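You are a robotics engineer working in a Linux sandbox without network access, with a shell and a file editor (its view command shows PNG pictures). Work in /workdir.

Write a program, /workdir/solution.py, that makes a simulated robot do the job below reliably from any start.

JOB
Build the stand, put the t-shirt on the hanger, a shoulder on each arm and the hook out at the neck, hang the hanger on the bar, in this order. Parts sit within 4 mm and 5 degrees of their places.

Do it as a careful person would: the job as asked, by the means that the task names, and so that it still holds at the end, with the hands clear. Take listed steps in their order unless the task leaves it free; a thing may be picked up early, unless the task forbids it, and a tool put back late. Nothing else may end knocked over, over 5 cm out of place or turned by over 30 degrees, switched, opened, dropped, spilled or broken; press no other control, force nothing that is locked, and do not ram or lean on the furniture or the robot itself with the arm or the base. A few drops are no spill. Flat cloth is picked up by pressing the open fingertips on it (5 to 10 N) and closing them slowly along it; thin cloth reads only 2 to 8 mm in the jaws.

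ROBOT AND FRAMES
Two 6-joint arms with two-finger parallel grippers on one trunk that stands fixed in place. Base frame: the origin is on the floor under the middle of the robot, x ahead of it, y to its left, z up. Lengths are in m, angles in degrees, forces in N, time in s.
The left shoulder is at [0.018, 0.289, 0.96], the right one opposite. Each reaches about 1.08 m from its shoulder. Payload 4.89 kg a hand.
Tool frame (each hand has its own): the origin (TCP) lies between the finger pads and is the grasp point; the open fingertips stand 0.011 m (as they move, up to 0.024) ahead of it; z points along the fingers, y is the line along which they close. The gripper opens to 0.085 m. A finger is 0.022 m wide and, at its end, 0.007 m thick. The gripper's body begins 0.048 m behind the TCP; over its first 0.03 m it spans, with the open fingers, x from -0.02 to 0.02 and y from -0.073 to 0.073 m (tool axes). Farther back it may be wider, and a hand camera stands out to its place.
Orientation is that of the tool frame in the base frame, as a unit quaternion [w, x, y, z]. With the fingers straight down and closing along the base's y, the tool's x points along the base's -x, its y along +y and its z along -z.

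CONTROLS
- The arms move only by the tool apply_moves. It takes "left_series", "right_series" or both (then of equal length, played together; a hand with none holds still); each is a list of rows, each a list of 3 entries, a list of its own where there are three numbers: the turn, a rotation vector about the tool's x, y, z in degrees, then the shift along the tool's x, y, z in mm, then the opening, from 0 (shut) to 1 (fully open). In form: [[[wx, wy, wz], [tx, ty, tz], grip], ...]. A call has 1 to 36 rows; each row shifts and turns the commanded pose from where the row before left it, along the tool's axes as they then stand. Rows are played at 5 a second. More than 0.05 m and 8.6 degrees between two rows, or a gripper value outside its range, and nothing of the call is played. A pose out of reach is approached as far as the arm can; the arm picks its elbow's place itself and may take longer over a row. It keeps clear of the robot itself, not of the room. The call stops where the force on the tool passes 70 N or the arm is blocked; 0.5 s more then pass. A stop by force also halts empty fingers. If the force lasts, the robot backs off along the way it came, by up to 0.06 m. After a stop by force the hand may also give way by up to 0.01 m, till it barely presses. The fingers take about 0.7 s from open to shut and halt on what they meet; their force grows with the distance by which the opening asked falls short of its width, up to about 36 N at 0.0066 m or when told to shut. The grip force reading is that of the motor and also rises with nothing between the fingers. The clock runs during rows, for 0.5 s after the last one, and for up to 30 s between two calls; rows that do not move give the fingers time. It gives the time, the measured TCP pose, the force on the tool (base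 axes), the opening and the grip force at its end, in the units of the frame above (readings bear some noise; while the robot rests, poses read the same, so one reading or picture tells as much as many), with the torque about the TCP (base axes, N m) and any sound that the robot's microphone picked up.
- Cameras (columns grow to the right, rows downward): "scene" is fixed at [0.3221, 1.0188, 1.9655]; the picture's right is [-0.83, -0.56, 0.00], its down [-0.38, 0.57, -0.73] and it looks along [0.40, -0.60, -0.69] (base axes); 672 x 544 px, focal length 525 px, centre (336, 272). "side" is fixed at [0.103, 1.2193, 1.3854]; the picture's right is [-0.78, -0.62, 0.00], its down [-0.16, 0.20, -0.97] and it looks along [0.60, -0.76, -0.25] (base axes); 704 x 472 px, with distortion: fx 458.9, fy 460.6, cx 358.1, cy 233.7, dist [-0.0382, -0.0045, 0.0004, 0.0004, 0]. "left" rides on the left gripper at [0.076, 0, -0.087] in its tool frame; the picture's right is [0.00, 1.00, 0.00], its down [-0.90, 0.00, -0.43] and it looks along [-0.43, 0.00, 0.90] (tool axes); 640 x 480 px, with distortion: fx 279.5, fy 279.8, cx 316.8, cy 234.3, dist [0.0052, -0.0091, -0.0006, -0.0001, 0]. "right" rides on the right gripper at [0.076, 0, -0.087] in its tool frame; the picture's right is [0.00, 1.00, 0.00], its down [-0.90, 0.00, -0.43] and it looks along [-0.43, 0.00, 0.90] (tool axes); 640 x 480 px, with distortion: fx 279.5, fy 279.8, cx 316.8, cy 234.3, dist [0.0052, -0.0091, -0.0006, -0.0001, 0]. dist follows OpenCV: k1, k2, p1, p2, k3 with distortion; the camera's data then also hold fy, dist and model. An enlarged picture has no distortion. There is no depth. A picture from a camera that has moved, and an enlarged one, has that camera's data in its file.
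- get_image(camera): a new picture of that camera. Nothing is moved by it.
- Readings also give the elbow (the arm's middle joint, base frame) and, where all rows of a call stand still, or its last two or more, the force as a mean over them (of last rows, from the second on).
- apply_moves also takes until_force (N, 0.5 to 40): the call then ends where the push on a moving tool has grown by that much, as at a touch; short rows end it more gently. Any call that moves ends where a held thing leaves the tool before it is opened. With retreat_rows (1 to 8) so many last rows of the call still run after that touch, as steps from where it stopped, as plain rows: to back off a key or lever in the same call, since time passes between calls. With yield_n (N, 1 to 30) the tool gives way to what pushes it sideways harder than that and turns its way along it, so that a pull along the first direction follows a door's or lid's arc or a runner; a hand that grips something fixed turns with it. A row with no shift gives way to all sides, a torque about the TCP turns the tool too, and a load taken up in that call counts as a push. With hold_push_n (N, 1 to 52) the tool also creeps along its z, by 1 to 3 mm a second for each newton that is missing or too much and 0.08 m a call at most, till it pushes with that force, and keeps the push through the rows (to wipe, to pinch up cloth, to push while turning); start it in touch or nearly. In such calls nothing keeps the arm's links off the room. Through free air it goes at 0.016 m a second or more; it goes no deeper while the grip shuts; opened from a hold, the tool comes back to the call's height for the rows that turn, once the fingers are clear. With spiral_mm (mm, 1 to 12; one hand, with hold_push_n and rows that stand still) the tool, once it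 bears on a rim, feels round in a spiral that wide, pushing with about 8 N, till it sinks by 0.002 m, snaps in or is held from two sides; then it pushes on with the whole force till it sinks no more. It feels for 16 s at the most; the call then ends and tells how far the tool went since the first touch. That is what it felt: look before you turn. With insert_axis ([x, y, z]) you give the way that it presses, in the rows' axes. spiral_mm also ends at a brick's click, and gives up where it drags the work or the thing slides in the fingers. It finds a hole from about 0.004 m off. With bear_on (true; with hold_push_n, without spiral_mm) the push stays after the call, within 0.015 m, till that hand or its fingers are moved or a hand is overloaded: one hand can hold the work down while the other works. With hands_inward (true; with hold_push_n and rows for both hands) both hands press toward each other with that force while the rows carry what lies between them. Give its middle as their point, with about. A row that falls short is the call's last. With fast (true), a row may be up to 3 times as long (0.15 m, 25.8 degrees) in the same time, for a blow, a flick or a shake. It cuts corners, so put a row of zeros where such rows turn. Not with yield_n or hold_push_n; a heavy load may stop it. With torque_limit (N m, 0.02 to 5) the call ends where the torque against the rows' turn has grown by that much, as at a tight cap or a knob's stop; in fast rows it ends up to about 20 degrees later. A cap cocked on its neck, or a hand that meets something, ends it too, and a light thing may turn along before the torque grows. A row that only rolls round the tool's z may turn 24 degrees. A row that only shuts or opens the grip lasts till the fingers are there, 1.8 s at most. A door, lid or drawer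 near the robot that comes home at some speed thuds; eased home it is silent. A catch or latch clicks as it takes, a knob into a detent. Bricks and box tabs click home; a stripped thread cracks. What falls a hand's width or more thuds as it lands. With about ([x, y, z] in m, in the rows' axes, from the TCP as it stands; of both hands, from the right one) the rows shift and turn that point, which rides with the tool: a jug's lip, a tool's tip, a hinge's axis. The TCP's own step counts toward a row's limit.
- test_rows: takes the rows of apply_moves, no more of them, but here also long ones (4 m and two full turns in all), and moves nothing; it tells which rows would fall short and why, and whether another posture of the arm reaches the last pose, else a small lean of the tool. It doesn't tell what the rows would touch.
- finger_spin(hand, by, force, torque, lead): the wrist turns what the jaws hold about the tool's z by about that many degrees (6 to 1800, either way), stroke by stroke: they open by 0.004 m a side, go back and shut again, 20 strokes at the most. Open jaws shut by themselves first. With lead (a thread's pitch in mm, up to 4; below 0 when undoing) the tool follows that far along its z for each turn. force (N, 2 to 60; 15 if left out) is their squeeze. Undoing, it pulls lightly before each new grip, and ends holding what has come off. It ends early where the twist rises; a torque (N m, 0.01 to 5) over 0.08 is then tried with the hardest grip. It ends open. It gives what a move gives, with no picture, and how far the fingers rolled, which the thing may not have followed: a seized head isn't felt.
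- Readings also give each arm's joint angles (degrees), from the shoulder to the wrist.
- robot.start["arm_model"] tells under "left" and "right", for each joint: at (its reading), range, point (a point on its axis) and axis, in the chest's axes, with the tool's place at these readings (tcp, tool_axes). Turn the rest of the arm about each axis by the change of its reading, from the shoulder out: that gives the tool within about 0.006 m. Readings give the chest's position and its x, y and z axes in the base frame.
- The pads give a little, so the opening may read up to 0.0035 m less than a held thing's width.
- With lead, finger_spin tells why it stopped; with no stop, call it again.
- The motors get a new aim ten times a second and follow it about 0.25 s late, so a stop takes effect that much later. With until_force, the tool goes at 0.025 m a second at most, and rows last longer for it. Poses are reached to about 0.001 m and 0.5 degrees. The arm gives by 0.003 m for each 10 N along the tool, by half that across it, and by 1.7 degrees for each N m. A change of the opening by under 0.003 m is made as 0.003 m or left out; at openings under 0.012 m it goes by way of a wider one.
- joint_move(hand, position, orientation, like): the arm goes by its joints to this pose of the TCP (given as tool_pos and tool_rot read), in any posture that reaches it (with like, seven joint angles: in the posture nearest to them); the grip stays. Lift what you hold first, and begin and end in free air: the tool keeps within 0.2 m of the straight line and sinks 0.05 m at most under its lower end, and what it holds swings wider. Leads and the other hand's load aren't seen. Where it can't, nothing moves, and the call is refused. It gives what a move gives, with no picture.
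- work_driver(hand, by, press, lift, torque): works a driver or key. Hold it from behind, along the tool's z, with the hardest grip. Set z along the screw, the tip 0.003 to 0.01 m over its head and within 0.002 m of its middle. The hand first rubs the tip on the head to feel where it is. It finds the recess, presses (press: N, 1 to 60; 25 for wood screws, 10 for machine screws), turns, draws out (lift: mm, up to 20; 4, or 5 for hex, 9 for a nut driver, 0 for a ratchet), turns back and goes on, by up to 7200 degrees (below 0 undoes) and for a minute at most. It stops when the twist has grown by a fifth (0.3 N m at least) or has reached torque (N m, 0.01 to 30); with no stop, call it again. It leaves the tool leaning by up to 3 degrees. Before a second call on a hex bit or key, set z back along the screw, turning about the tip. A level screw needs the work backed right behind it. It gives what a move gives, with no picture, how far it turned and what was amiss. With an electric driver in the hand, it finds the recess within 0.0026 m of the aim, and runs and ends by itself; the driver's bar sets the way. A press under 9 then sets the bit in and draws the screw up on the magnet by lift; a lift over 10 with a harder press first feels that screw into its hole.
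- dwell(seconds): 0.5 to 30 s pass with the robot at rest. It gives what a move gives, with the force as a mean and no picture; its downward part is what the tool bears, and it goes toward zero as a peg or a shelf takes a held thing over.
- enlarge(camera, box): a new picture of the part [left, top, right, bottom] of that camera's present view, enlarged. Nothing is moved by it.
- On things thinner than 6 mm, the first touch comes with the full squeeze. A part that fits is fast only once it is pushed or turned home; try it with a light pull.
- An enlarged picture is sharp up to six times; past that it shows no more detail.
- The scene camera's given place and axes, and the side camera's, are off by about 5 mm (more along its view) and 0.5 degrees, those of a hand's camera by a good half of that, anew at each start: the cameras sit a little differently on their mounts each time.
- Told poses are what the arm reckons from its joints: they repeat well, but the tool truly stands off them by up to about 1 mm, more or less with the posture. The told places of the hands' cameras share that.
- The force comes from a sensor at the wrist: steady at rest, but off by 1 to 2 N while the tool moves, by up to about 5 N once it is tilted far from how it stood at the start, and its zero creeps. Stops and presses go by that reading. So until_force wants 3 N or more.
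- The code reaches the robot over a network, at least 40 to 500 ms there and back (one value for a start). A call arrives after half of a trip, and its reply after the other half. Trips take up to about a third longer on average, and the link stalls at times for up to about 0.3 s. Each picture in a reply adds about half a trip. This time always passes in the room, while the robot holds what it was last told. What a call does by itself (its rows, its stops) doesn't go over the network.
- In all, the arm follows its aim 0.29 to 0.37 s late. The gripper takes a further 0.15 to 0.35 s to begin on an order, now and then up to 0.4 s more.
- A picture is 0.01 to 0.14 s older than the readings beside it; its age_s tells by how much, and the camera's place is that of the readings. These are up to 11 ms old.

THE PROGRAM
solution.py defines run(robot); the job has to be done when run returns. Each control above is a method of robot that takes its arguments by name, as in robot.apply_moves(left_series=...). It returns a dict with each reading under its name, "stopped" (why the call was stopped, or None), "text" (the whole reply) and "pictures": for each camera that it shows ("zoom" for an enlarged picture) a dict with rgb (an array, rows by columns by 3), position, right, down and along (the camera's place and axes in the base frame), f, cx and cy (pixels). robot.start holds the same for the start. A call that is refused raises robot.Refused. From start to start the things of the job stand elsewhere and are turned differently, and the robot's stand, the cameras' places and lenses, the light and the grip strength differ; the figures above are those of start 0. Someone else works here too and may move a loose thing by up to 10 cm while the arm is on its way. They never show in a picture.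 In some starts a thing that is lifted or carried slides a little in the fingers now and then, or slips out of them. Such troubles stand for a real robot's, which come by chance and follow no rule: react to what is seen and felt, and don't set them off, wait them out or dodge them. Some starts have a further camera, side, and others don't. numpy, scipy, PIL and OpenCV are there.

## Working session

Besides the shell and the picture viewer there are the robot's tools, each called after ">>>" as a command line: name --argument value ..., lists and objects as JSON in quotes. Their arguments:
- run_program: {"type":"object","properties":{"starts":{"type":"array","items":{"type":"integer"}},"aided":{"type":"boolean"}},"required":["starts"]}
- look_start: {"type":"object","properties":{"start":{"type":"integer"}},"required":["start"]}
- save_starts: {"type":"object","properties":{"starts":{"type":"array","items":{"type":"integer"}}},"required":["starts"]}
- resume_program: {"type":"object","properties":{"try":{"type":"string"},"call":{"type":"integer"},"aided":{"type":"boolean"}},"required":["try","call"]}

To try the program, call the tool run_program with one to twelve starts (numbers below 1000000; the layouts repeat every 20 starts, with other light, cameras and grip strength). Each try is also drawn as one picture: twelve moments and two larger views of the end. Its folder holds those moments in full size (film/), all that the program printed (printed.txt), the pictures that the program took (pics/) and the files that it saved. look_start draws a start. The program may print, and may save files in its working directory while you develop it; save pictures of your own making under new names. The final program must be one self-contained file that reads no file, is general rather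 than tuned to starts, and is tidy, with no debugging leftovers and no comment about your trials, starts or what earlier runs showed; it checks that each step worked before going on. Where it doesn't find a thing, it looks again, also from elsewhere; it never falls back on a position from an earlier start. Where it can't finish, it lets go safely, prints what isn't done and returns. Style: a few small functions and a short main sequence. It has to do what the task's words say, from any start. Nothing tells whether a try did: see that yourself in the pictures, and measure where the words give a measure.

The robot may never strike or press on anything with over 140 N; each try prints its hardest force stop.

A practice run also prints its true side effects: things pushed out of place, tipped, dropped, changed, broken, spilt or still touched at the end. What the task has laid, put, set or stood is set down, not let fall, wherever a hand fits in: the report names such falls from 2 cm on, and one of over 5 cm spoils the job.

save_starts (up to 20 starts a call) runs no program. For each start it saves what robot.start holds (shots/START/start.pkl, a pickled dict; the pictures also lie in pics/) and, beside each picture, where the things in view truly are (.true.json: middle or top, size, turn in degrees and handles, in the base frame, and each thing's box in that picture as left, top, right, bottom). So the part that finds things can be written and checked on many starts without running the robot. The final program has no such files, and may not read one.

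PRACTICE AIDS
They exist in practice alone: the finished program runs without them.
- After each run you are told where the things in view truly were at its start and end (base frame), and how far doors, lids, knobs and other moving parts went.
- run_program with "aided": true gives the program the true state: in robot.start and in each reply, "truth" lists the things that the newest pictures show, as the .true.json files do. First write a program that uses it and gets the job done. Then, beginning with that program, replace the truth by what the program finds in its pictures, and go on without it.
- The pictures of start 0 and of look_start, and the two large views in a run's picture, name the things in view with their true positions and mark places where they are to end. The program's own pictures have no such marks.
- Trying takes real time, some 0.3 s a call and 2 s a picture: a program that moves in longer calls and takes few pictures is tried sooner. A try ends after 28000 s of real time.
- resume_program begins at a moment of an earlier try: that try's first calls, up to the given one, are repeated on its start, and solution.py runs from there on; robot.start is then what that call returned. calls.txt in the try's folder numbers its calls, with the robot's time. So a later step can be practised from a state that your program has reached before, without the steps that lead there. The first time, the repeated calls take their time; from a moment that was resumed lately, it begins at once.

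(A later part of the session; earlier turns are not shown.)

```bash
cd /workdir && cat src/e_parts.py src/f_see.py src/g_find.py
```

```text
# ---------------------------------------------------------------- the parts

def rod(a, b, radius):
    """A cylinder; plain numbers stand for heights on the part's own axis."""
    return (a * Z if np.isscalar(a) else np.array(a, float)), (b * Z if np.isscalar(b) else np.array(b, float)), radius


def lying(radius, tilt=90):
    return frame([0, 0, radius], turn(Y, tilt))


# The hanger's wire as (x, z) from the middle of its stem; the hook opens toward x.
HANGER_ARM = [(0, -0.011), (0.048, -0.037), (0.17, -0.087), (0.18, -0.094), (0.183, -0.104), (0.179, -0.115), (0.168, -0.1215)]
HANGER_HOOK = [(0, -0.011), (0, 0.01), (-0.022, 0.042), (-0.0235, 0.054), (-0.018, 0.067), (-0.007, 0.074), (0.005, 0.074),
               (0.016, 0.068), (0.022, 0.056), (0.022, 0.046)]
HANGER_LINES = [[(x, -0.1215) for x in (-0.168, -0.056, 0.056, 0.168)], HANGER_ARM, [(-x, z) for x, z in HANGER_ARM], HANGER_HOOK]

# A part's own frame has its origin in the face that goes on first and z up, as it sits in the stand.
SOLIDS = {
    'tube': [rod(0, 0.335, 0.008)],
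    'joiner': [rod(0, 0.076, 0.0125)],
    'hook': [rod(0, 0.016, 0.0135), rod([0.013, 0, 0.0055], [0.047, 0, 0.0055], 0.0038),
             rod([0.047, 0, 0.0055], [0.061, 0, 0.0215], 0.0038)],
    'head': [rod(0, 0.043, 0.0125), rod(0.043, 0.072, 0.004)],
    'bar': [rod([-0.186, 0, 0.008], [0.186, 0, 0.008], 0.008), rod([-0.2, 0, 0], [-0.2, 0, 0.016], 0.0135),
            rod([0.2, 0, 0], [0.2, 0, 0.016], 0.0135)],
    'knob': [rod(0, 0.015, 0.0104), rod(0.015, 0.024, 0.0119), rod(0.024, 0.028, 0.0095), rod(0.028, 0.0312, 0.0052)],
    'hanger': [rod([a[0], 0, a[1]], [b[0], 0, b[1]], 0.0025) for line in HANGER_LINES for a, b in zip(line, line[1:])],
}
# The edges by which a held part's first end is seen.
ENDS = {
    'tube': [rod(0.045, 0, 0.008)],
    'joiner': [rod(0.035, 0, 0.0125)],
    'hook': [rod(0.016, 0, 0.0135), rod(0, 0.016, 0.0135)],
    'head': [rod(0.042, 0, 0.0125), rod(0.0001, 0, 0.0085)],
    'bar': [rod(0.016, 0, 0.0135), rod(0, 0.016, 0.0135)],
    'knob': [rod(0.008, 0, 0.0104), rod(0.0001, 0, 0.004)],
}
RESTS = {
    'tube': [lying(0.008)],
    'bar': [np.eye(4)],
    'joiner': [np.eye(4), lying(0.0125)],
    'hook': [frame([0, 0, 0], turn(Y, 2)), frame([0, 0, 0.0135], turn(X, 90)), frame([0, 0, 0.0135], turn(X, -90)),
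             frame([0, 0, 0.018], turn(Y, -8) @ turn(X, 180))],
    'head': [np.eye(4), lying(0.0125)],
    'knob': [lying(0.0104, 85), np.eye(4)],
}
COLOUR = {'joiner': 'black', 'hook': 'pink', 'head': 'white', 'knob': 'pink'}


def placed(T, points):
    return np.asarray(points) @ T[:3, :3].T + T[:3, 3]


def spokes(axis, count):
    u = unit(np.cross(axis, X if abs(unit(axis)[0]) < 0.9 else Y))
    angles = np.linspace(0, 2 * np.pi, count, endpoint=False)[:, None]
    return np.cos(angles) * u + np.sin(angles) * np.cross(unit(axis), u)


def middle_of(kind, T):
    a, b, _ = SOLIDS[kind][0]
    return placed(T, (a + b) / 2)


class Part:
    """A part with its pose: in the base frame where it lies, in the tool frame while it is held."""

    def __init__(self, kind, pose, score=1.0):
        self.kind, self.pose, self.score = kind, pose, score
        self.middle = middle_of(kind, pose)

    def balls(self):
        return carried(self.pose, np.vstack([chain(a, b, r) for a, b, r in SOLIDS[self.kind]]))


# ---------------------------------------------------------------- reading pictures

WOOD = np.array([1.0, 0.637, 0.44], np.float32)
JOINER_TOP = [rod(0.075, 0.076, 0.0125)]  # seen from above, a joiner's wall mirrors the table


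def balanced(pic):
    """The picture with the light's colour and strength taken out, judged by the table's wood."""
    rgb = cv2.GaussianBlur(pic['rgb'].astype(np.float32), (0, 0), 0.7)
    some = rgb[::4, ::4].reshape(-1, 3)
    some = some[(some[:, 0] > 1.35 * some[:, 1]) & (some[:, 1] > 1.25 * some[:, 2]) & (some[:, 0] > 40)]
    return rgb * WOOD / (np.median(some, 0) if len(some) > 200 else 130 * WOOD)


def colours(rgb):
    r, g, b = np.moveaxis(rgb, -1, 0)
    grey, purple = (g > 0.86 * r) & (b > 0.86 * g), (g < 0.86 * r) & (b > 0.96 * g)
    cloth = purple & (g < 0.68 * r) & (r < 0.95)
    black = (r < 0.42) & ~cloth | (r < 0.6) & grey
    return {'table': (b < 0.96 * g) & (g < 0.86 * r) & ~black, 'black': black, 'grey': grey & (g > 0.4),
            'white': grey & (g > 0.72), 'pink': purple & ~cloth & (r > 0.7), 'cloth': cloth,
            'rack': (g > 0.76 * r) & (g < 0.86 * r) & (b < 0.77 * g) & (r > 0.8)}


def sample(image, pixels):
    flat = pixels.reshape(-1, 2).astype(np.float32)
    flat = np.resize(flat, (-(-len(flat) // 1000), 1000, 2))
    values = cv2.remap(image, flat[..., 0], flat[..., 1], cv2.INTER_LINEAR)
    return values.reshape((-1,) + image.shape[2:])[:pixels.size // 2].reshape(pixels.shape[:-1] + image.shape[2:])


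class TopView:
    """Pictures redrawn as a map of a level plane: for each colour, the share of them that show it."""

    def __init__(self, pics, centre, half, pixel):
        self.pixel, self.eye = pixel, pics[0]['position']
        self.corner = np.array(centre) - [half[0], half[1], 0]
        grid = self.point(np.stack(np.meshgrid(np.arange(2 * half[1] / pixel), np.arange(2 * half[0] / pixel)), -1))
        self.seen, sums = 0, {}
        for pic in pics:
            pixels = project(pic, grid)
            clear = sample(pic['clear'], pixels) > 0.99
            self.seen = self.seen + clear
            for name, mask in colours(sample(balanced(pic), pixels)).items():
                sums[name] = sums.get(name, 0) + (mask & clear)
        self.share = {name: (s / np.maximum(self.seen, 1)).astype(np.float32) for name, s in sums.items()}

    def point(self, pixels):
        return self.corner + self.pixel * (np.asarray(pixels)[..., 1:] * X + np.asarray(pixels)[..., :1] * Y)

    def pixels(self, points):
        """Where the first picture's camera sees points on the map."""
        rays_ = points - self.eye
        hits = self.eye + rays_ * (self.corner[2] - self.eye[2]) / rays_[..., 2:]
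        return (hits - self.corner)[..., 1::-1] / self.pixel

    def figure(self, colour, strokes, yaws):
        """For each place, the best match of a flat figure of strokes (from, to, width) and its yaw."""
        reach = int(max(np.linalg.norm(end) for s in strokes for end in s[:2]) / self.pixel + 0.04 / self.pixel)
        best, best_yaw = np.zeros((2,) + self.seen.shape)
        for yaw in yaws:
            inner, gap, outer = np.zeros((3, 2 * reach + 1, 2 * reach + 1), np.float32)
            for a, b, width in strokes:
                ends = np.round((np.array([a, b]) @ turn(Z, yaw)[1::-1, :2].T / self.pixel + reach) * 16).astype(int).tolist()
                for canvas, more in ((inner, 0), (gap, 0.012), (outer, 0.028)):
                    cv2.line(canvas, *ends, 1, max(1, round((width + more) / self.pixel)), shift=4)
            kernel = inner / inner.sum() - (outer - gap) / (outer - gap).sum()
            score = cv2.filter2D(self.share[colour], -1, kernel, borderType=cv2.BORDER_CONSTANT)
            best_yaw[score > best] = yaw
            best = np.maximum(best, score)
        return best, best_yaw

    def peak(self, scores, yaws):
        _, top, _, at = cv2.minMaxLoc(scores)
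        return top, frame(self.point(at), turn(Z, yaws[at[::-1]]))

    def strip(self, colour, T, length, width):
        """A colour's share on a millimetre grid along the x axis of T."""
        grid = np.stack(np.meshgrid(np.arange(-width / 2, width / 2 + 5e-4, 0.001), np.arange(-length / 2, length / 2 + 5e-4, 0.001), 0), -1)
        return sample(self.share[colour], (placed(T, grid[:, :, 0, [1, 0, 2]]) - self.corner)[..., 1::-1] / self.pixel)


def rods(view):
    """The tubes and the bar that a map at the rack's height shows."""
    scores, yaws = view.figure('grey', [((-0.16, 0), (0.16, 0), 0.008)], range(-90, 90, 2))
    places = view.point(np.stack(np.meshgrid(*map(np.arange, scores.shape[::-1])), -1))
    found = []
    while (peak := view.peak(scores, yaws))[0] > 0.72:
        score, T = peak
        local = np.abs((places - T[:3, 3]) @ T[:3, :3])
        scores[(local[..., 0] < 0.3) & (local[..., 1] < 0.025)] = 0
        strip = view.strip('grey', T, 0.6, 0.028)
        runs, _ = ndimage.label(ndimage.uniform_filter1d(strip.sum(1), 7) > 5)
        along = np.flatnonzero(runs == np.bincount(runs[200:400]).argmax())
        slope, side = np.polyfit(along - along.mean(), strip[along] @ np.arange(-14, 15) / (strip[along].sum(1) + 1e-3), 1)
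        T = T @ frame([along.mean() / 1000 - 0.3, side / 1000, 0], turn(Z, np.degrees(slope)))
        if view.strip('rack', T, 0.3, 0.05).mean() < 0.01:
            T[:3, 3] += (T[:3, 3] - view.eye) * (T[2, 3] - TABLE - 0.008) / (view.eye[2] - T[2, 3])
        if 315 < len(along) < 355:
            found.append(Part('tube', T @ frame(-0.1675 * X, turn(Y, 90)), score))
        elif 355 <= len(along) < 440:
            found.append(Part('bar', shifted(T, -0.008 * Z), score))
    return found


def matched(view, blob, corner, solids, T):
    """Shifts a part until its outline has the blob's centre; returns their overlap and the pose."""
    rings = [np.vstack([end + r * spokes(b - a, 14) for end in (a, b)]) for a, b, r in solids]
    middle = (solids[0][0] + solids[0][1]) / 2
    centre = np.array(ndimage.center_of_mass(blob))[::-1]
    T = shifted(T, (view.point(centre + corner) - view.point(view.pixels(placed(T, middle)))) * [1, 1, 0])
    for _ in range(3):
        drawn = np.zeros(blob.shape, np.uint8)
        for ring in rings:
            cv2.fillConvexPoly(drawn, cv2.convexHull(np.round((view.pixels(placed(T, ring)) - corner) * 16).astype(np.int32)), 1, shift=4)
        m = cv2.moments(drawn)
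        if not m['m00']:
            return 0.0, T
        off = (centre - [m['m10'] / m['m00'], m['m01'] / m['m00']]) * view.pixel
        T = shifted(T, np.r_[off[::-1], 0] * (view.eye[2] - placed(T, middle)[2]) / (view.eye[2] - view.corner[2]))
    return (blob & (drawn > 0)).sum() / (blob | (drawn > 0)).sum(), T


def small_parts(view):
    """The small parts that a one-picture map shows."""
    found = []
    for colour in sorted(set(COLOUR.values())):
        grain = np.ones((max(2, round(0.002 / view.pixel)) | 1,) * 2, np.uint8)
        mask = cv2.morphologyEx(view.share[colour], cv2.MORPH_CLOSE, grain) > 0
        labels, _ = ndimage.label(mask)
        for k, box in enumerate(ndimage.find_objects(labels), 1):
            box = tuple(slice(max(s.start - int(0.015 / view.pixel), 0), s.stop + int(0.015 / view.pixel)) for s in box)
            blob = ndimage.binary_fill_holes(labels[box] == k)
            rim = ndimage.binary_dilation(blob, iterations=int(0.005 / view.pixel)) & ~blob
            if not 3e-4 < blob.sum() * view.pixel ** 2 < 4e-3 or view.seen[box][rim].mean() < 0.95 or view.share['table'][box][rim].mean() < 0.4:
                continue

            def attempt(kind, rest, yaw):
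                T = frame(view.point([box[1].start, box[0].start]) * [1, 1, 0] + TABLE * Z, turn(Z, yaw)) @ rest
                shapes = [SOLIDS[kind]] + ([JOINER_TOP] if kind == 'joiner' and rest[2, 2] > 0.9 else [])
                return *max((matched(view, blob, [box[1].start, box[0].start], shape, T) for shape in shapes), key=lambda m: m[0]), kind, rest, yaw

            tries = [attempt(kind, rest, yaw) for kind in COLOUR if COLOUR[kind] == colour for rest in RESTS[kind]
                     for yaw in range(0, 360, 20 if kind == 'hook' or rest[2, 2] < 0.9 else 360)]
            tries = sorted(tries, key=lambda t: -t[0])[:4]
            for step in (7, 3, 1):
                tries = [max([t] + [attempt(*t[2:4], t[4] + s) for s in (-step, step)], key=lambda t: t[0]) for t in tries]
            overlap, T, kind = max(tries, key=lambda t: t[0] + 0.03 * (t[3] is RESTS[t[2]][0]))[:3]
            if overlap > 0.62:
                found.append(Part(kind, T, overlap))
    return found


def outline(eye, T, rims):
    """Points on the edges that cylinders' sides and second ends show to a camera, and the edges' directions there."""
    points, directions = [], []
    for a, b, r in rims:
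        a, b = placed(T, [a, b])
        axis, length = unit(b - a), np.linalg.norm(b - a)
        out = spokes(axis, 36)
        shown = ((out @ (eye - b) > 0) & (length > 0.001) | (axis @ (eye - b) > 0)) & (r > 0.003)
        line = np.linspace(a, b, min(int(length / 0.002), 10))
        side = r * unit(np.cross(axis, eye - a))
        points += [b + r * out[shown], line + side, line - side]
        directions += [np.cross(axis, out[shown]), np.tile(axis, (2 * len(line), 1))]
    return np.vstack(points), np.vstack(directions)


def slopes_of(pic, blur):
    image = cv2.GaussianBlur(np.sqrt(pic['rgb'].astype(np.float32) + 4), (0, 0), blur)
    return np.dstack([cv2.Sobel(image, -1, *d) * blur / 8 for d in ((1, 0), (0, 1))])


def edge_fit(pics, T, solids, shifts, turns=(), trust=0.01):
    """Moves a model within +-shifts and +-turns (rotation vectors) till it lies on the pictures' edges.

    Returns the share of its outline that found an edge, and the pose."""
    ranges = np.array([np.r_[s, 0, 0, 0] for s in shifts] + [np.r_[0, 0, 0, np.radians(t)] for t in turns])
    size = max(np.linalg.norm(p) + r for a, b, r in solids for p in (a, b))
    spans = np.linalg.norm(ranges[:, :3], axis=1) + size * np.linalg.norm(ranges[:, 3:], axis=1)
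    step = next(s for s in np.arange(0.001, 1, 0.0002) if np.prod(2 * (spans // s) + 1) < 5000)
    best, counts = np.zeros(len(ranges)), spans // step
    while step > 0.0001:
        scales = [np.arange(-n, n + 1) * step / span for n, span in zip(counts, spans)]
        tries = best + np.stack(np.meshgrid(*scales), -1).reshape(-1, len(ranges))
        motions = tries @ ranges
        spins = Rotation.from_rotvec(motions[:, 3:]).as_matrix()
        score = 0
        for pic in pics:
            points, directions = outline(pic['position'], T, solids)
            slopes = slopes_of(pic, max(0.6 * step * pic['f'] / np.linalg.norm(T[:3, 3] - pic['position']), 1.2))
            pixels = project(pic, (points - T[:3, 3]) @ spins.transpose(0, 2, 1) + T[:3, 3] + motions[:, None, :3])
            along = project(pic, points + 0.001 * directions) - project(pic, points)
            along /= np.linalg.norm(along, axis=1, keepdims=True)
            across = np.linalg.norm(sample(slopes[..., :3].copy(), pixels) * along[:, 1:] - sample(slopes[..., 3:].copy(), pixels) * along[:, :1], axis=-1)
            score = score + (across / (across + 0.3)).mean(1) / len(pics)
        k = np.argmax(score - trust * (tries ** 2).sum(1))
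        best, step, counts = tries[k], step / 2, np.full(len(ranges), 2 if len(ranges) < 5 else 1)
    return score[k], frame(T[:3, 3] + motions[k, :3], spins[k] @ T[:3, :3])


# ---------------------------------------------------------------- finding things

SOCKET_TOP, RACK_HEIGHT, HANGER_HEIGHT = 0.782, 0.746, 0.7425
LONG = ('tube', 'bar')
BASE_FIGURE = [((-0.2, 0), (0.2, 0), 0.036), ((-0.2, -0.11), (-0.2, 0.11), 0.036), ((0.2, -0.11), (0.2, 0.11), 0.036)]
PAD_EDGE = np.array([(-10.5, 42.6, -25), (-10.5, 42.6, 9.5), (10.5, 42.6, 9.5), (10.5, 50, 9.5), (10.5, 50, -28), (10.5, 42.6, -28)]) / 1000
OPEN_PADS = [rod(a, b, 0) for line in (PAD_EDGE, PAD_EDGE * [1, -1, 1]) for a, b in zip(line, line[1:])]


def look_at(rig, hand, target, size, views):
    """Goes to the first of the views (arguments of `sighting`) that is reached and unobstructed; takes a picture."""
    room = Room(rig, hand, gap=None if rig.held[hand] else SPAN)
    blockers = np.vstack([room.arm, room.things])

    def rate(T):
        if slack(q := joints_for(hand, T)) < 0:
            return 0
        eye = placed(T, LENS)
        sight = chain(eye, target + 0.06 * unit(eye - target), 0.003)
        return min(room.ease(T), room.clearances(q)[1:3].min() / 0.05, distances(sight, blockers).min() / 0.01)

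    T = choose((sighting(target, *view) for view in views), rate, f'the {hand} camera has no view of {target.round(2)}')
    travel(rig, hand, T, None if rig.held[hand] else 1)
    return zoom_on(rig, hand, target, size)


def from_above(hand, target, distance):
    return [(distance, outward(hand, target) + yaw, lean, 0, off)
            for lean, off in ((0, 5), (12, 5), (25, 10), (38, 10), (50, 15)) for yaw in (0, 30, -30, 60, -60)]


def overview(rig, shift):
    pics = []
    park(rig, 'right')
    for hand in HANDS:
        for y in (0.12, 0.42):
            travel(rig, hand, tool(np.array([0.66, SIDE[hand] * y, 1.1]) + shift), None if rig.held[hand] else 1)
            pics.append(rig.picture(hand))
        park(rig, hand)
    return pics


def distinct(parts):
    kept = []
    for part in sorted(parts, key=lambda p: -p.score):
        if all(np.linalg.norm(part.middle - other.middle) > 0.03 for other in kept):
            kept.append(part)
    return kept


def is_eye(part, others):
    """Whether what looks like a joiner is one of the bar's dark eyes."""
    eyes = [placed(other.pose, x * X) for other in others if other.kind == 'bar' for x in (-0.2, 0.2)]
    return part.kind == 'joiner' and any(np.linalg.norm((part.middle - eye)[:2]) < 0.06 for eye in eyes)


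def raise_post(rig, hand, top):
    foot = rig.sockets[hand]
    rig.fixed[hand] = chain([*foot[:2], TABLE], [*foot[:2], top], 0.016 + 0.02 * (top - SOCKET_TOP))


def note_base(rig, view):
    score, T = view.peak(*view.figure('white', BASE_FIGURE, range(20, 162, 2)))
    if score < 0.45:
        raise Failed('the base is not in sight')
    rig.fixed['base'] = carried(T, np.vstack([chain([*a, -0.012], [*b, -0.012], 0.017) for a, b, _ in BASE_FIGURE]))
    for hand in HANDS:
        socket = placed(T, [0.2 * SIDE[hand], 0, SOCKET_TOP - T[2, 3]])
        if hand not in rig.sockets or np.linalg.norm(socket - rig.sockets[hand]) > 0.015:
            rig.sockets[hand] = socket
        raise_post(rig, hand, rig.fixed[hand][-1, 2] if hand in rig.fixed else SOCKET_TOP)


def note_hanger(rig, view):
    strokes = [((a[0], -a[2] - 0.03), (b[0], -b[2] - 0.03), 0.004) for a, b, _ in SOLIDS['hanger']]
    score, T = view.peak(*view.figure('pink', strokes, range(0, 360, 3)))
    if score > 0.12:
        rig.loose.append(Part('hanger', T @ frame(-0.03 * Y, turn(X, 90)), score))


def survey(rig, attempt=0):
    """Looks over the table, from elsewhere at each attempt, and notes what lies where."""
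    pics = overview(rig, ([0, 0, 0], [-0.08, -0.1, 0.03], [0.02, 0.1, -0.03])[attempt % 3])
    view = TopView(pics, [0.8, 0, 0.732], (0.45, 0.9), 0.003)
    note_base(rig, view)
    heap = view.point(9 * np.argwhere(ndimage.minimum_filter(view.share['cloth'], 21)[::9, ::9] > 0.6)[:, ::-1])
    rig.fixed['shirt'] = np.column_stack([heap, np.full(len(heap), 0.04)])
    small = [part for pic in pics for part in small_parts(TopView([pic], [*pic['position'][:2], 0.735] + 0.1 * X, (0.3, 0.36), 0.0012))]
    long = [part for pic in pics for part in rods(TopView([pic], [*pic['position'][:2], RACK_HEIGHT] + 0.2 * X, (0.45, 0.45), 0.003))]
    rig.loose = distinct(long + [part for part in small if not is_eye(part, long)])
    note_hanger(rig, TopView(pics, [0.9, 0, HANGER_HEIGHT], (0.4, 0.9), 0.003))
    behind = max([rig.sockets['right'][0] + 0.13] + [part.balls()[:, 0].max() for part in long])
    rig.fixed['sheet'] = np.vstack([chain([behind + x, -0.8, z], [behind + x, 0, z], 0.06, 17) for x, z in ((0.085, 0.77), (0.13, 0.86), (0.18, 0.95))])


def parts_round(rig, pic, spot, reach):
    view = TopView([pic], [*spot[:2], 0.735], (reach, reach), reach / 200)
    return [Part(p.kind, edge_fit([pic], p.pose, [rod(0.06, 0.076, 0.0125)], [0.012 * X, 0.012 * Y])[1], p.score)
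            if p.kind == 'joiner' and p.pose[2, 2] > 0.9 else p
            for p in small_parts(view) if p.score > 0.66 and not is_eye(p, rig.loose)]


def inspect(rig, hand, part):
    """Looks at a loose part from close by and notes what lies there now; returns the parts of its kind."""
    spot = part.middle
    if part.kind in LONG:
        yaw = wrap(yaw_of(part.pose[:3, 2 if part.kind == 'tube' else 0]), 180)
        views = [(0.36, yaw, lean, roll, 12) for lean in (0, 10, 20, 30) for roll in (90, -90)]
        found = rods(TopView([look_at(rig, hand, spot, 0.9, views)], [*spot[:2], RACK_HEIGHT], (0.33, 0.33), 0.002))
    else:
        found = parts_round(rig, look_at(rig, hand, spot, 0.18, from_above(hand, spot, 0.22)), spot, 0.1)
        if all(p.kind != part.kind for p in found):
            found = parts_round(rig, rig.picture(hand), spot, 0.18)
    rig.loose = found + [p for p in rig.loose if p is not part and
                         all(np.linalg.norm(p.middle - q.middle) > (0.09 if p.kind in LONG and q.kind in LONG else 0.04) for q in found)]
    return [p for p in found if p.kind == part.kind]


def calibrate(rig, hand):
    """Finds how the hand's camera sits on its mount, from where it sees the open fingertips."""
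    rig.jaws(hand, 1, 1)
    T = rig.pose(hand)
    _, seen = edge_fit([zoom_on(rig, hand, T[:3, 3], 0.16)], T, OPEN_PADS, 0.011 * T[:3, :3].T, trust=0)
    rig.mounts[hand] += (T - seen)[:3, 3] @ T[:3, :3]


def crossing(pics, points):
    """The point nearest to the lines of sight from each picture's camera through its point."""
    across = [np.eye(3) - np.outer(d, d) for d in (unit(p - pic['position']) for pic, p in zip(pics, points))]
    return np.linalg.solve(sum(across), sum(a @ p for a, p in zip(across, points)))


def locate(pics, T, solids, play, name):
    """Fits a round thing, within +-play of T, in each picture by itself; returns the pose on which they agree."""
    fits = [edge_fit([pic], T, solids, np.diag(play), [5 * unit(T[:3, 3] - pic['position'])], trust=0.02) for pic in pics]
    foot, top = (crossing(pics, [placed(P, height * Z) for _, P in fits]) for height in (0, 0.05))
    for pic, (score, P) in zip(pics, fits):
        if score < 0.25 or np.linalg.norm(np.cross(foot - P[:3, 3], unit(foot - pic['position']))) > 0.004:
            raise Failed(f'the {name} is not seen where it should be')
    return frame(foot, Rotation.align_vectors([top - foot], [T[:3, 2]])[0].as_matrix() @ T[:3, :3])
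```

```bash
cd /workdir && cat src/h_hold.py src/i_stand.py src/j_shirt.py
```

```text
# ---------------------------------------------------------------- picking, passing and setting down

WIDTH = {'tube': 0.016, 'joiner': 0.025, 'hook': 0.027, 'head': 0.025, 'bar': 0.016, 'knob': 0.025, 'hanger': 0.005}
ROUND = ('tube', 'joiner', 'head', 'knob')
MEETING_PLACE = np.array([0.66, 0, 1.12])


def grip(point, yaw, lean, roll=0, short=0.004):
    """A tool pose in a part's frame, with the pads' middle a little short of a point."""
    G = tool(point, yaw, lean, roll)
    return shifted(G, -short * G[:3, 2])


def side_grips(kind, hand):
    """Grips from the side, as they are needed high on a post."""
    if kind == 'tube':
        return [grip(s * Z, 0, lean, roll) for lean, roll in ((60, 0), (75, 0), (90, 0), (75, 180), (90, 180))
                for s in (0.125, 0.145, 0.11, 0.165, 0.185, 0.205, 0.225)]
    if kind == 'hook':
        return [grip([0.033, 0, 0.0055], -SIDE[hand] * yaw, 90, -90 * SIDE[hand]) for yaw in (90, 100, 80)]
    if kind == 'bar':
        return [grip([0.16, 0, 0.008], yaw, 90, 90) for yaw in (-100, -110, -120)]
    return [grip({'joiner': 0.055, 'head': 0.015, 'knob': 0.016}[kind] * Z, 0, lean) for lean in (90, 105, 75)]


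def top_grips(kind):
    if kind == 'hook':
        return [grip(0.008 * Z, yaw, lean) for yaw, lean in ((0, 20), (180, -20), (0, 0), (180, 0), (0, 35))]
    if kind == 'bar':
        return [grip([x, 0, 0.008], yaw, lean) for x in (0, 0.04, -0.04) for lean in (0, 20) for yaw in (0, 180)]
    return [grip({'joiner': 0.057, 'head': 0.045, 'knob': 0.02}[kind] * Z, 0, lean)
            for lean in {'tube': (), 'joiner': (40, 50), 'head': (15, 30), 'knob': (45,)}[kind]]


def likenesses(part, hand):
    """The poses in which a part looks the same."""
    poses = [part.pose]
    if part.kind in ('tube', 'joiner'):
        poses.append(part.pose @ frame(SOLIDS[part.kind][0][1], turn(Y, 180) @ turn(Z, 180)))
    if part.kind == 'bar':
        poses.append(part.pose @ frame(0 * Z, turn(Z, 180)))
    if part.kind in ROUND and abs(part.pose[2, 2]) > 0.9:
        foot = min(poses, key=lambda T: T[2, 3])[:3, 3]
        poses = [frame(foot, turn(Z, outward(hand, foot) + yaw)) for yaw in (0, 15, -15, 30, -30, 50, -50, 70, -70, 90, -90)]
    return poses


def above_table(T):
    """A tool pose drawn back along the fingers till their tips clear the table."""
    lack = TABLE + 0.0005 - (T[2, 3] + 0.024 * T[2, 2] - 0.011 * abs(T[2, 0]) - 0.022 * abs(T[2, 1]))
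    return shifted(T, max(lack, 0) * T[:3, 2] / T[2, 2])


def opening_for(kind):
    return (WIDTH[kind] + (0.014 if kind in LONG else 0.022)) / SPAN


def holds(rig, hand):
    """Whether the part is still in the hand; forgets it if not."""
    if rig.held[hand] and rig.gap(hand) < 0.003:
        rig.held[hand] = None
    return bool(rig.held[hand])


def held_pose(rig, hand):
    return rig.pose(hand) @ rig.held[hand].pose


def let_go(rig, hand, away=None):
    rig.jaws(hand, min(1, (rig.gap(hand) + 0.02) / SPAN), 2)
    rig.held[hand] = None
    if away is not None:
        rig.go(hand, shifted(rig.pose(hand), away), step=0.025)


def close_on(rig, hand, kind, T):
    """Shuts the jaws on a part that stands at T."""
    if not 0.003 < rig.jaws(hand, 0, 1) < WIDTH[kind] + 0.004:
        let_go(rig, hand, -0.07 * rig.pose(hand)[:3, 2])
        raise Failed(f'the {hand} hand missed the {kind}')
    if kind in ROUND:
        T = T @ frame(0 * Z, turn(Z, yaw_of(rig.pose(hand)[:3, 2] @ T[:3, :3])))
    rig.held[hand] = Part(kind, np.linalg.inv(rig.pose(hand)) @ T)


def pickups(rig, part, hand):
    """(ease, part pose, grip) of the ways in which a hand can take a part where it lies."""
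    room = Room(rig, hand, gap=opening_for(part.kind) * SPAN, beside=NOTHING, without=[part, 'shirt'])
    for G, P in product(side_grips(part.kind, hand) + top_grips(part.kind), likenesses(part, hand)):
        T = P @ G
        if T[2, 2] < -0.6 and abs(T[2, 1]) < 0.1:
            T = above_table(T)
            if (ease := room.ease(T, shifted(T, 0.08 * Z))) > 0:
                yield ease, P, np.linalg.inv(P) @ T


def pick(rig, hand, part, P, G):
    T = P @ G
    above = shifted(T, 0.08 * (Z - T[2, 1] * T[:3, 1]))
    travel(rig, hand, above, opening_for(part.kind))
    if rig.go(hand, T, step=0.005, options=dict(until_force=6)) and rig.pose(hand)[2, 3] > T[2, 3] + 0.004:
        rig.go(hand, above)
        raise Failed(f'something is in the way to the {part.kind}')
    close_on(rig, hand, part.kind, P)
    rig.loose.remove(part)
    if rig.go(hand, shifted(T, 0.09 * Z), step=0.02) or not holds(rig, hand):
        raise Failed(f'the {part.kind} slipped')


def meetings(rig, giver, kind, G, wanted):
    """(ease, giver's pose, taker's pose) of the ways to pass a part held by grip G to one of the wanted grips."""
    taker = OTHER[giver]
    for G2, b, a in product(wanted, (35, 20, 50, 0), (35, 50, 20, 65) if kind in ROUND else (None,)):
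        if kind == 'tube' and abs(G2[2, 3] - G[2, 3]) < 0.05:
            continue
        spin = -SIDE[taker] * b - yaw_of(G2[:3, 2])
        place = MEETING_PLACE - G2[2, 3] * Z
        giving = frame(place, turn(Z, spin if a is None else -SIDE[giver] * a)) @ G
        taking = frame(place, turn(Z, spin)) @ G2
        if slack(q := joints_for(giver, giving)) > 8:
            room = Room(rig, taker, gap=0.04, beside=arm_balls(giver, q, WIDTH[kind], NOTHING))
            if (ease := room.ease(taking, shifted(taking, -0.07 * taking[:3, 2]))) > 0:
                yield ease, giving, taking


def take_over(rig, taker, T):
    """The taker grips, at the pose T, the part that the other hand holds."""
    part = rig.held[OTHER[taker]]
    travel(rig, taker, shifted(T, -0.07 * T[:3, 2]), 0.45)
    if not holds(rig, OTHER[taker]) or rig.go(taker, T, step=0.005, options=dict(until_force=8)):
        rig.go(taker, shifted(T, -0.07 * T[:3, 2]))
        raise Failed(f'the {part.kind} is not where the {taker} hand reached for it')
    close_on(rig, taker, part.kind, rig.pose(OTHER[taker]) @ part.pose)


def hand_over(rig, giver, giving, taking):
    park(rig, OTHER[giver])
    travel(rig, giver, giving)
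    take_over(rig, OTHER[giver], taking)
    let_go(rig, giver, -0.08 * giving[:3, 2])
    park(rig, giver)


def set_down(rig, hand):
    """Puts the held part on a free spot of the table that both hands reach."""
    kind, G = rig.held[hand].kind, np.linalg.inv(rig.held[hand].pose)
    park(rig, OTHER[hand])
    room = Room(rig, hand, gap=0.05, load=NOTHING)
    ahead = (rig.sockets['left'][0] + rig.sockets['right'][0]) / 2

    def rate(P):
        return min(room.ease(above_table(P @ G), shifted(P @ G, 0.08 * Z)), distances(Part(kind, P).balls(), room.things).min() / 0.06)

    spots = product(RESTS[kind], (0, 0.06, -0.06, 0.12, -0.12, 0.2, -0.2), (0.22, 0.17, 0.26), (0, 30, -30, 60, -60, 90, -90, 135, -135, 180))
    poses = (frame([ahead - back, y, TABLE], turn(Z, outward(hand, [ahead - back, y, 0]) + yaw)) @ rest for rest, y, back, yaw in spots)
    P = choose((shifted(P, (P[:3, 3] - middle_of(kind, P)) * [1, 1, 0]) for P in poses if (P @ G)[2, 2] < -0.5), rate, f'no room to set the {kind} down')
    travel(rig, hand, shifted(P @ G, 0.08 * Z))
    rig.go(hand, shifted(P @ G, 0.02 * Z), step=0.02)
    rig.go(hand, shifted(P @ G, -0.01 * Z), step=0.002, options=dict(until_force=4))
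    let_go(rig, hand, 0.09 * Z)
    rig.loose.append(Part(kind, P))


# ---------------------------------------------------------------- building the stand

class Joint:
    """Where a part goes on a post: the heights of the mouth that it enters and of its seat, and the mouth's shape."""

    def __init__(self, kind, mouth, seat, shape):
        self.kind, self.mouth, self.seat, self.shape = kind, mouth, seat, shape


TUBE_END = [rod(-0.04, 0, 0.008)]
JOINTS = [Joint('tube', SOCKET_TOP, 0.732, [rod(0, 0.0001, 0.00845), rod(-0.03, 0, 0.0143)]),
          Joint('joiner', 1.067, 1.032, TUBE_END),
          Joint('tube', 1.108, 1.073, [rod(0, 0.0001, 0.00845), rod(-0.04, 0, 0.0125)]),
          Joint('hook', 1.408, 1.108, TUBE_END),
          Joint('head', 1.408, 1.372, TUBE_END)]
BAR_JOINT = Joint('bar', 1.444, 1.415, [rod(-0.029, 0, 0.004), rod(-0.072, -0.029, 0.0125)])
KNOB_JOINT = Joint('knob', 1.444, 1.431, [rod(-0.013, 0, 0.004), rod(-0.029, -0.013, 0.0135), rod(-0.072, -0.029, 0.0125)])
HOVER, BAR_HEIGHT = 0.022, 1.423
BAR_GIVE = 0.008  # how far the bar's far eye gives in the grip for each N m
PECKS = [0 * X] + [0.0018 * heading(a) for a in (0, 180, 90, 270)]


def on_post(rig, hand, height):
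    return np.r_[rig.sockets[hand][:2], height]


def seatings(rig, hand, joint, G):
    """(ease, pose at the mouth) of the ways in which a hand can seat a part that it holds by grip G."""
    room = Room(rig, hand, gap=0.045, load=NOTHING, beside=NOTHING, without=[hand, 'bar'])
    mouth = on_post(rig, hand, joint.mouth)
    if joint.kind in ROUND:
        yaws = [outward(hand, mouth) - SIDE[hand] * yaw for yaw in (0, -12, 12, -25, 25, -40, 40)]
    else:
        yaws = [yaw_of(rig.sockets[hand] - rig.sockets[OTHER[hand]])]
    for yaw in yaws:
        P = frame(mouth - (0.2 * heading(yaw) if joint is BAR_JOINT else 0), turn(Z, yaw))
        if (ease := room.ease(shifted(P @ G, 0.025 * Z), shifted(P @ G, (joint.seat - joint.mouth) * Z))) > 0:
            yield ease, P


def easiest(ways):
    """The first of (ease, ...) tuples with room to spare, else the easiest; (0,) if there is none."""
    return choose(iter_chain(ways, [(0.0,)]), lambda way: way[0] + 1e-9, '')


def passing(rig, giver, joint, G):
    taker = OTHER[giver]
    wanted = (G2 for G2 in side_grips(joint.kind, taker) if easiest(seatings(rig, taker, joint, G2))[0] > 0.3)
    return easiest(meetings(rig, giver, joint.kind, G, wanted))


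def plans(rig, joint, server):
    """(ease, hand, part, part pose, grip) of the ways to get a part into the server's hand."""
    for hand in (server, OTHER[server]):
        onward = {}
        for part in sorted((p for p in rig.loose if p.kind == joint.kind), key=lambda p: -p.middle[1] * (1 if p.kind == 'tube' else SIDE[hand])):
            for ease, P, G in pickups(rig, part, hand):
                key = G.round(3).tobytes()
                if key not in onward:
                    onward[key] = (easiest(seatings(rig, hand, joint, G)) if hand == server else passing(rig, hand, joint, G))[0]
                yield min(ease, onward[key] + 0.01 * ease), hand, part, P, G


def fetch(rig, joint, server):
    """Picks up a part for the joint, after a fresh look at it; returns the hand that has it."""
    seen = []
    for attempt in range(7):
        ease, *plan = easiest(plans(rig, joint, server))
        if ease:
            hand, part, P, G = plan
            park(rig, OTHER[hand])
            if part in seen and np.linalg.norm(part.middle - looked) < 0.025:
                pick(rig, hand, part, P, G)
                return hand
            looked, seen = part.middle, inspect(rig, hand, part)
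        if not ease or not seen:
            survey(rig, attempt)
    raise Failed(f'no {joint.kind} is to be had')


def bring(rig, joint, server):
    """Gets a part into the server's hand, held so that it can be seated; returns its pose at the mouth."""
    for _ in range(5):
        hand = next((h for h in HANDS if holds(rig, h)), None) or fetch(rig, joint, server)
        G = np.linalg.inv(rig.held[hand].pose)
        ease, *poses = easiest(seatings(rig, hand, joint, G))
        if hand == server and ease:
            return poses[0]
        ease, *poses = passing(rig, hand, joint, G) if hand != server else (0,)
        if ease:
            hand_over(rig, hand, *poses)
        else:
            set_down(rig, hand)
    raise Failed(f'the {server} hand gets no good hold of the {joint.kind}')


def two_views(rig, hand, point):
    """Pictures of a point from two sides: by the other hand's camera, and by this hand's if it shows the point."""
    other, own = OTHER[hand], camera_at(rig, hand, rig.pose(hand))
    pics = [zoom_on(rig, hand, point, 0.15)] if in_view(own, point - 0.02 * Z) and in_view(own, point + 0.02 * Z) else []

    def likeness(way):
        return max([0.62] + [tool(point, *way)[:3, 2] @ unit(point - pic['position']) for pic in pics])

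    while len(pics) < 2:
        ways = sorted(product(np.array([60, 70, 50, 40, 30, 20, 10]) * SIDE[hand], (102, 80, 65, 52)), key=likeness)
        views = [(distance, *way, SIDE[other] * roll, off)
                 for way in ways if likeness(way) < 0.9 for distance, roll, off in product((0.3, 0.4), (0, 45, 90), (25, 12))]
        pics.append(look_at(rig, other, point, 0.17, views))
    return pics


def compare(rig, hand, post, joint, end, play=0.014):
    """The poses of a post's mouth and of the held part's end above it. Both come from the same pictures, whose errors cancel."""
    mouth, lean = on_post(rig, post, joint.mouth), 0.012 + 0.05 * (joint.mouth - SOCKET_TOP)
    pics = two_views(rig, hand, mouth + HOVER / 2 * Z)
    return (locate(pics, frame(mouth), joint.shape, [lean, lean, 0.003], f'top of the {post} post')[:3, 3],
            locate(pics, end, ENDS[joint.kind], [play, 0.014, 0.012], joint.kind))


def forward(T):
    return heading(yaw_of(T[:3, 2]))


@contextmanager
def hovering(rig, hand, P):
    """Brings the held part from the front to just above the pose P, and draws the hand back afterwards."""
    T = shifted(P, HOVER * Z) @ np.linalg.inv(rig.held[hand].pose)
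    park(rig, OTHER[hand])
    travel(rig, hand, shifted(T, -0.07 * forward(T)))
    try:
        if not holds(rig, hand) or rig.go(hand, T, step=0.02):
            raise Failed('the part slipped')
        yield
    finally:
        rig.go(hand, shifted(rig.pose(hand), -0.07 * forward(T)), step=0.025)


def feel_in(place, depth=0.01):
    """Pecks round a mouth till the part goes in. `place` moves it by an offset from there and returns its height."""
    for spot in PECKS:
        place(spot + 0.004 * Z, step=0.01)
        if place(spot - depth * Z, step=0.0012, options=dict(until_force=4)) < -0.62 * depth:
            return spot
        place(spot + 0.004 * Z, step=0.01)
    place(0.025 * Z, step=0.01)
    raise Failed('the part does not go in')


def placer(rig, hand, P):
    G = np.linalg.inv(rig.held[hand].pose)

    def place(offset, **how):
        rig.go(hand, shifted(P, offset) @ G, **how)
        return (rig.pose(hand) @ np.linalg.inv(G))[2, 3] - P[2, 3]

    return place


def slide_home(rig, hand, place, way):
    """Lowers a part along `way` till it bears on its seat, and opens the jaws."""
    for force in (6, 14):
        place(way + 0.006 * Z, step=0.004, options=dict(until_force=force))
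        above = place(way - 0.012 * Z, step=0.0012, options=dict(until_force=force)) - way[2]
        if above < 0.005 or not holds(rig, hand):
            break
    if holds(rig, hand) and not -0.01 < above < 0.02:
        place(HOVER * Z, step=0.01)
        raise Failed(f'the {rig.held[hand].kind} finds no seat')
    let_go(rig, hand)


def press_on(rig, hand, goal):
    """Presses toward a pose, harder each time; tells whether something snapped home."""
    for force in (32, 18):
        rig.go(hand, goal, step=0.001, options=dict(until_force=force))
        if 'snap' in rig.now['text']:
            return True
    return False


def press_from_above(rig, hand, top):
    """Presses on a knob with the side of the shut fingers."""
    T = tool(top + 0.011 * Z, yaw_of(rig.pose(hand)[:3, 2]), 90)
    rig.go(hand, shifted(T, 0.015 * Z - 0.07 * T[:3, 2]), rest=2, grips={hand: 0})
    rig.go(hand, shifted(T, 0.015 * Z))
    done = press_on(rig, hand, shifted(T, -0.016 * Z))
    rig.go(hand, [shifted(T, 0.02 * Z), shifted(T, 0.02 * Z - 0.07 * T[:3, 2])], step=0.02)
    return done


def enter(rig, hand, joint, P):
    """Starts the hovering part in its mouth; returns its pose there."""
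    mouth, end = compare(rig, hand, hand, joint, held_pose(rig, hand))
    park(rig, OTHER[hand])
    rig.held[hand] = Part(joint.kind, np.linalg.inv(rig.pose(hand)) @ end)
    P = frame(mouth, P[:3, :3])
    placer(rig, hand, P)(HOVER * Z, step=0.02)
    return shifted(P, feel_in(placer(rig, hand, P), 0.006 if joint is KNOB_JOINT else 0.01))


def mount(rig, hand, joint):
    """Puts one part on a post."""
    P = bring(rig, joint, hand)
    with hovering(rig, hand, P):
        P = enter(rig, hand, joint, P)
        if joint.mouth == SOCKET_TOP:
            rig.sockets[hand] = np.r_[P[:2, 3], SOCKET_TOP]
        way = on_post(rig, hand, P[2, 3] + joint.seat - joint.mouth) - P[:3, 3]
        slide_home(rig, hand, placer(rig, hand, P), way)
    if joint.kind == 'hook':
        rig.fixed[hand, 'hook'] = Part('hook', shifted(P, way)).balls()
    raise_post(rig, hand, max(rig.fixed[hand][-1, 2], joint.seat + max(b[2] for _, b, _ in SOLIDS[joint.kind])))


def mount_knob(rig, hand):
    P = bring(rig, KNOB_JOINT, hand)
    with hovering(rig, hand, P):
        P = enter(rig, hand, KNOB_JOINT, P)
        done = press_on(rig, hand, shifted(rig.pose(hand), -0.02 * Z))
        let_go(rig, hand)
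    if not done and not press_from_above(rig, hand, P[:3, 3] + 0.018 * Z):
        print(f'the {hand} knob did not click')
    raise_post(rig, hand, KNOB_JOINT.seat + 0.031)


def bar_between(left, right, up=Z):
    """The pose of the bar whose eyes are in line with two points, with the left eye's foot on the first."""
    along = unit(left - right)
    across = unit(np.cross(up, along))
    return frame(left - 0.2 * along, np.column_stack([along, across, np.cross(along, across)]))


def measure_bar(rig):
    """Finds where along it the left hand holds the bar, and how its eyes are rolled."""
    travel(rig, 'left', frame(MEETING_PLACE + 0.15 * Z, turn(Z, 90)) @ np.linalg.inv(rig.held['left'].pose))
    eye = held_pose(rig, 'left') @ frame(0.2 * X)
    pic = zoom_on(rig, 'left', placed(eye, 0.008 * Z), 0.11)
    for play in (0.025, 0.002):
        _, eye = edge_fit([pic], eye, ENDS['bar'], np.diag([play, 0.005, 0.002]) @ eye[:3, :3].T, [14 * eye[:3, 0]])
    rig.held['left'] = Part('bar', np.linalg.inv(rig.pose('left')) @ eye @ frame(-0.2 * X))


def far_eye_placer(rig, near, far):
    """As `placer`, for the bar's right eye over the pin `far`, while its left eye rides on the other pin at `near`."""
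    G, free = np.linalg.inv(rig.held['left'].pose), rig.torque('left')

    def place(offset, **how):
        left, right = near + min(offset[2] + 0.01, 0) * Z, far + offset
        rig.go('left', bar_between(right + 0.4 * unit(left - right), right) @ G, swing=0.3, **how)
        borne = (free - rig.torque('left')) @ unit(np.cross(left - right, Z))
        return placed(rig.pose('left') @ np.linalg.inv(G), -0.2 * X)[2] - far[2] + max(borne, 0) * BAR_GIVE

    return place


def mount_bar(rig):
    """Puts the bar's left eye on its pin, then the right one, and lowers the bar."""
    P = bring(rig, BAR_JOINT, 'left')
    measure_bar(rig)
    with hovering(rig, 'left', P @ frame(0.004 * Z, turn(Y, 1.2))):
        bar = held_pose(rig, 'left')
        (near, left), (far, right) = (compare(rig, 'left', post, BAR_JOINT, bar @ frame(0.2 * SIDE[post] * X), 0.03) for post in HANDS)
        rig.held['left'] = Part('bar', np.linalg.inv(rig.pose('left')) @ bar_between(left[:3, 3], right[:3, 3], left[:3, 2] + right[:3, 2]))
        place = placer(rig, 'left', bar_between(near, far + 0.016 * Z))
        place(HOVER * Z, step=0.02, swing=1.5)
        near = near + feel_in(place) - 0.01 * Z
        try:
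            lower = far_eye_placer(rig, near, far)
            slide_home(rig, 'left', lower, feel_in(lower, 0.007) + (BAR_JOINT.seat - BAR_JOINT.mouth) * Z)
        except Failed:
            place(HOVER * Z, step=0.01, swing=1.5)
            raise
    rig.fixed['bar'] = chain(*(on_post(rig, h, BAR_HEIGHT) for h in HANDS), 0.02)


def persist(rig, step, *args):
    """Tries a step up to four times, with a new look at the table after each failure."""
    for attempt in range(4):
        try:
            if attempt:
                survey(rig, attempt)
            return step(rig, *args)
        except Failed as trouble:
            print(f'{trouble}; trying again')
            last = trouble
    raise last


def build_stand(rig):
    for hand in HANDS:
        calibrate(rig, hand)
    survey(rig)
    for joint, hand in product(JOINTS, HANDS):
        persist(rig, mount, hand, joint)
    persist(rig, mount_bar)
    for hand in HANDS:
        persist(rig, mount_knob, hand)


# ---------------------------------------------------------------- the hanger

STEM_GRIP = grip(0 * Z, 90, 90, short=0.002)


def bar_grips():
    """Grips on the hanger's lower bar, from the face that lies up."""
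    for lean, slant, x, side in product((20, 35, 5, 45), (0, 20, -20, 35, -35), (0, 0.11, -0.11), (1, -1)):
        along = unit([np.tan(np.radians(slant)), -1, np.tan(np.radians(lean))])
        yield aim(np.array([x, 0, -0.1215]) - 0.004 * along, along, side * X)


def hanger_meetings(rig, G):
    """(ease, giver's pose, taker's pose) of the ways to pass the hanger from the left hand's grip G to the right hand."""
    for yaw, lean, roll in product((65, 75, 55, 85), (90, 105, 120), (0, 45, -45, 90, -90, 135, -135)):
        taking = tool(MEETING_PLACE, yaw, lean, roll)
        giving = taking @ np.linalg.inv(STEM_GRIP) @ G
        if slack(q := joints_for('left', giving)) > 10 and slack(joints_for('left', shifted(giving, -0.08 * giving[:3, 2]))) > 0:
            room = Room(rig, 'right', gap=0.04, beside=arm_balls('left', q, 0.005, NOTHING))
            yield room.ease(taking, shifted(taking, -0.07 * taking[:3, 2])), giving, taking


def hanger_plans(rig, part):
    room = Room(rig, 'left', gap=0.03, beside=NOTHING, without=[part])
    for G in bar_grips():
        T = above_table(part.pose @ G)
        if (ease := room.ease(T, shifted(T, 0.08 * Z))) > 0:
            G = np.linalg.inv(part.pose) @ T
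            yield min(ease, easiest(hanger_meetings(rig, G))[0]), G


def fetch_hanger(rig):
    """Gets the hanger into the right hand, held by its stem, and measures how it sits there."""
    if not holds(rig, 'left'):
        part = next((p for p in rig.loose if p.kind == 'hanger'), None)
        if not part:
            raise Failed('the hanger is not in sight')
        spot = placed(part.pose, -0.04 * Z)
        pic = look_at(rig, 'left', spot, 0.6, from_above('left', spot, 0.36))
        score, P = edge_fit([pic], part.pose, SOLIDS['hanger'], [0.02 * X, 0.02 * Y], [6 * Z])
        rig.loose[rig.loose.index(part)] = part = Part('hanger', P)
        ease, *plan = easiest(hanger_plans(rig, part))
        if score < 0.3 or not ease:
            raise Failed('the hanger is not to be had where it was seen')
        pick(rig, 'left', part, P, *plan)
    ease, *poses = easiest(hanger_meetings(rig, np.linalg.inv(rig.held['left'].pose)))
    hand_over(rig, 'left', *poses)
    measure_hanger(rig)


def measure_hanger(rig):
    T = tool([0.68, -0.05, 1.15], 10, 90, 120)
    travel(rig, 'right', T)
    P = T @ rig.held['right'].pose
    tip = placed(P, [0.06, 0, -0.08])
    views = [(0.3, yaw, lean, 0, 10) for yaw in (-60, -50, -70) for lean in (65, 50, 80)]
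    pics = [rig.picture('right'), look_at(rig, 'left', tip, 0.5, views)]
    x, y, z = P[:3, :3].T
    score, P = edge_fit(pics, P, SOLIDS['hanger'], [0.003 * y, 0.003 * z], [7 * y, 7 * z])
    score, P = edge_fit(pics, P, SOLIDS['hanger'], [0.002 * y, 0.002 * z], [5 * x, 2 * y, 2 * z])
    park(rig, 'left')
    if score > 0.25:
        rig.held['right'] = Part('hanger', np.linalg.inv(rig.pose('right')) @ P)
```

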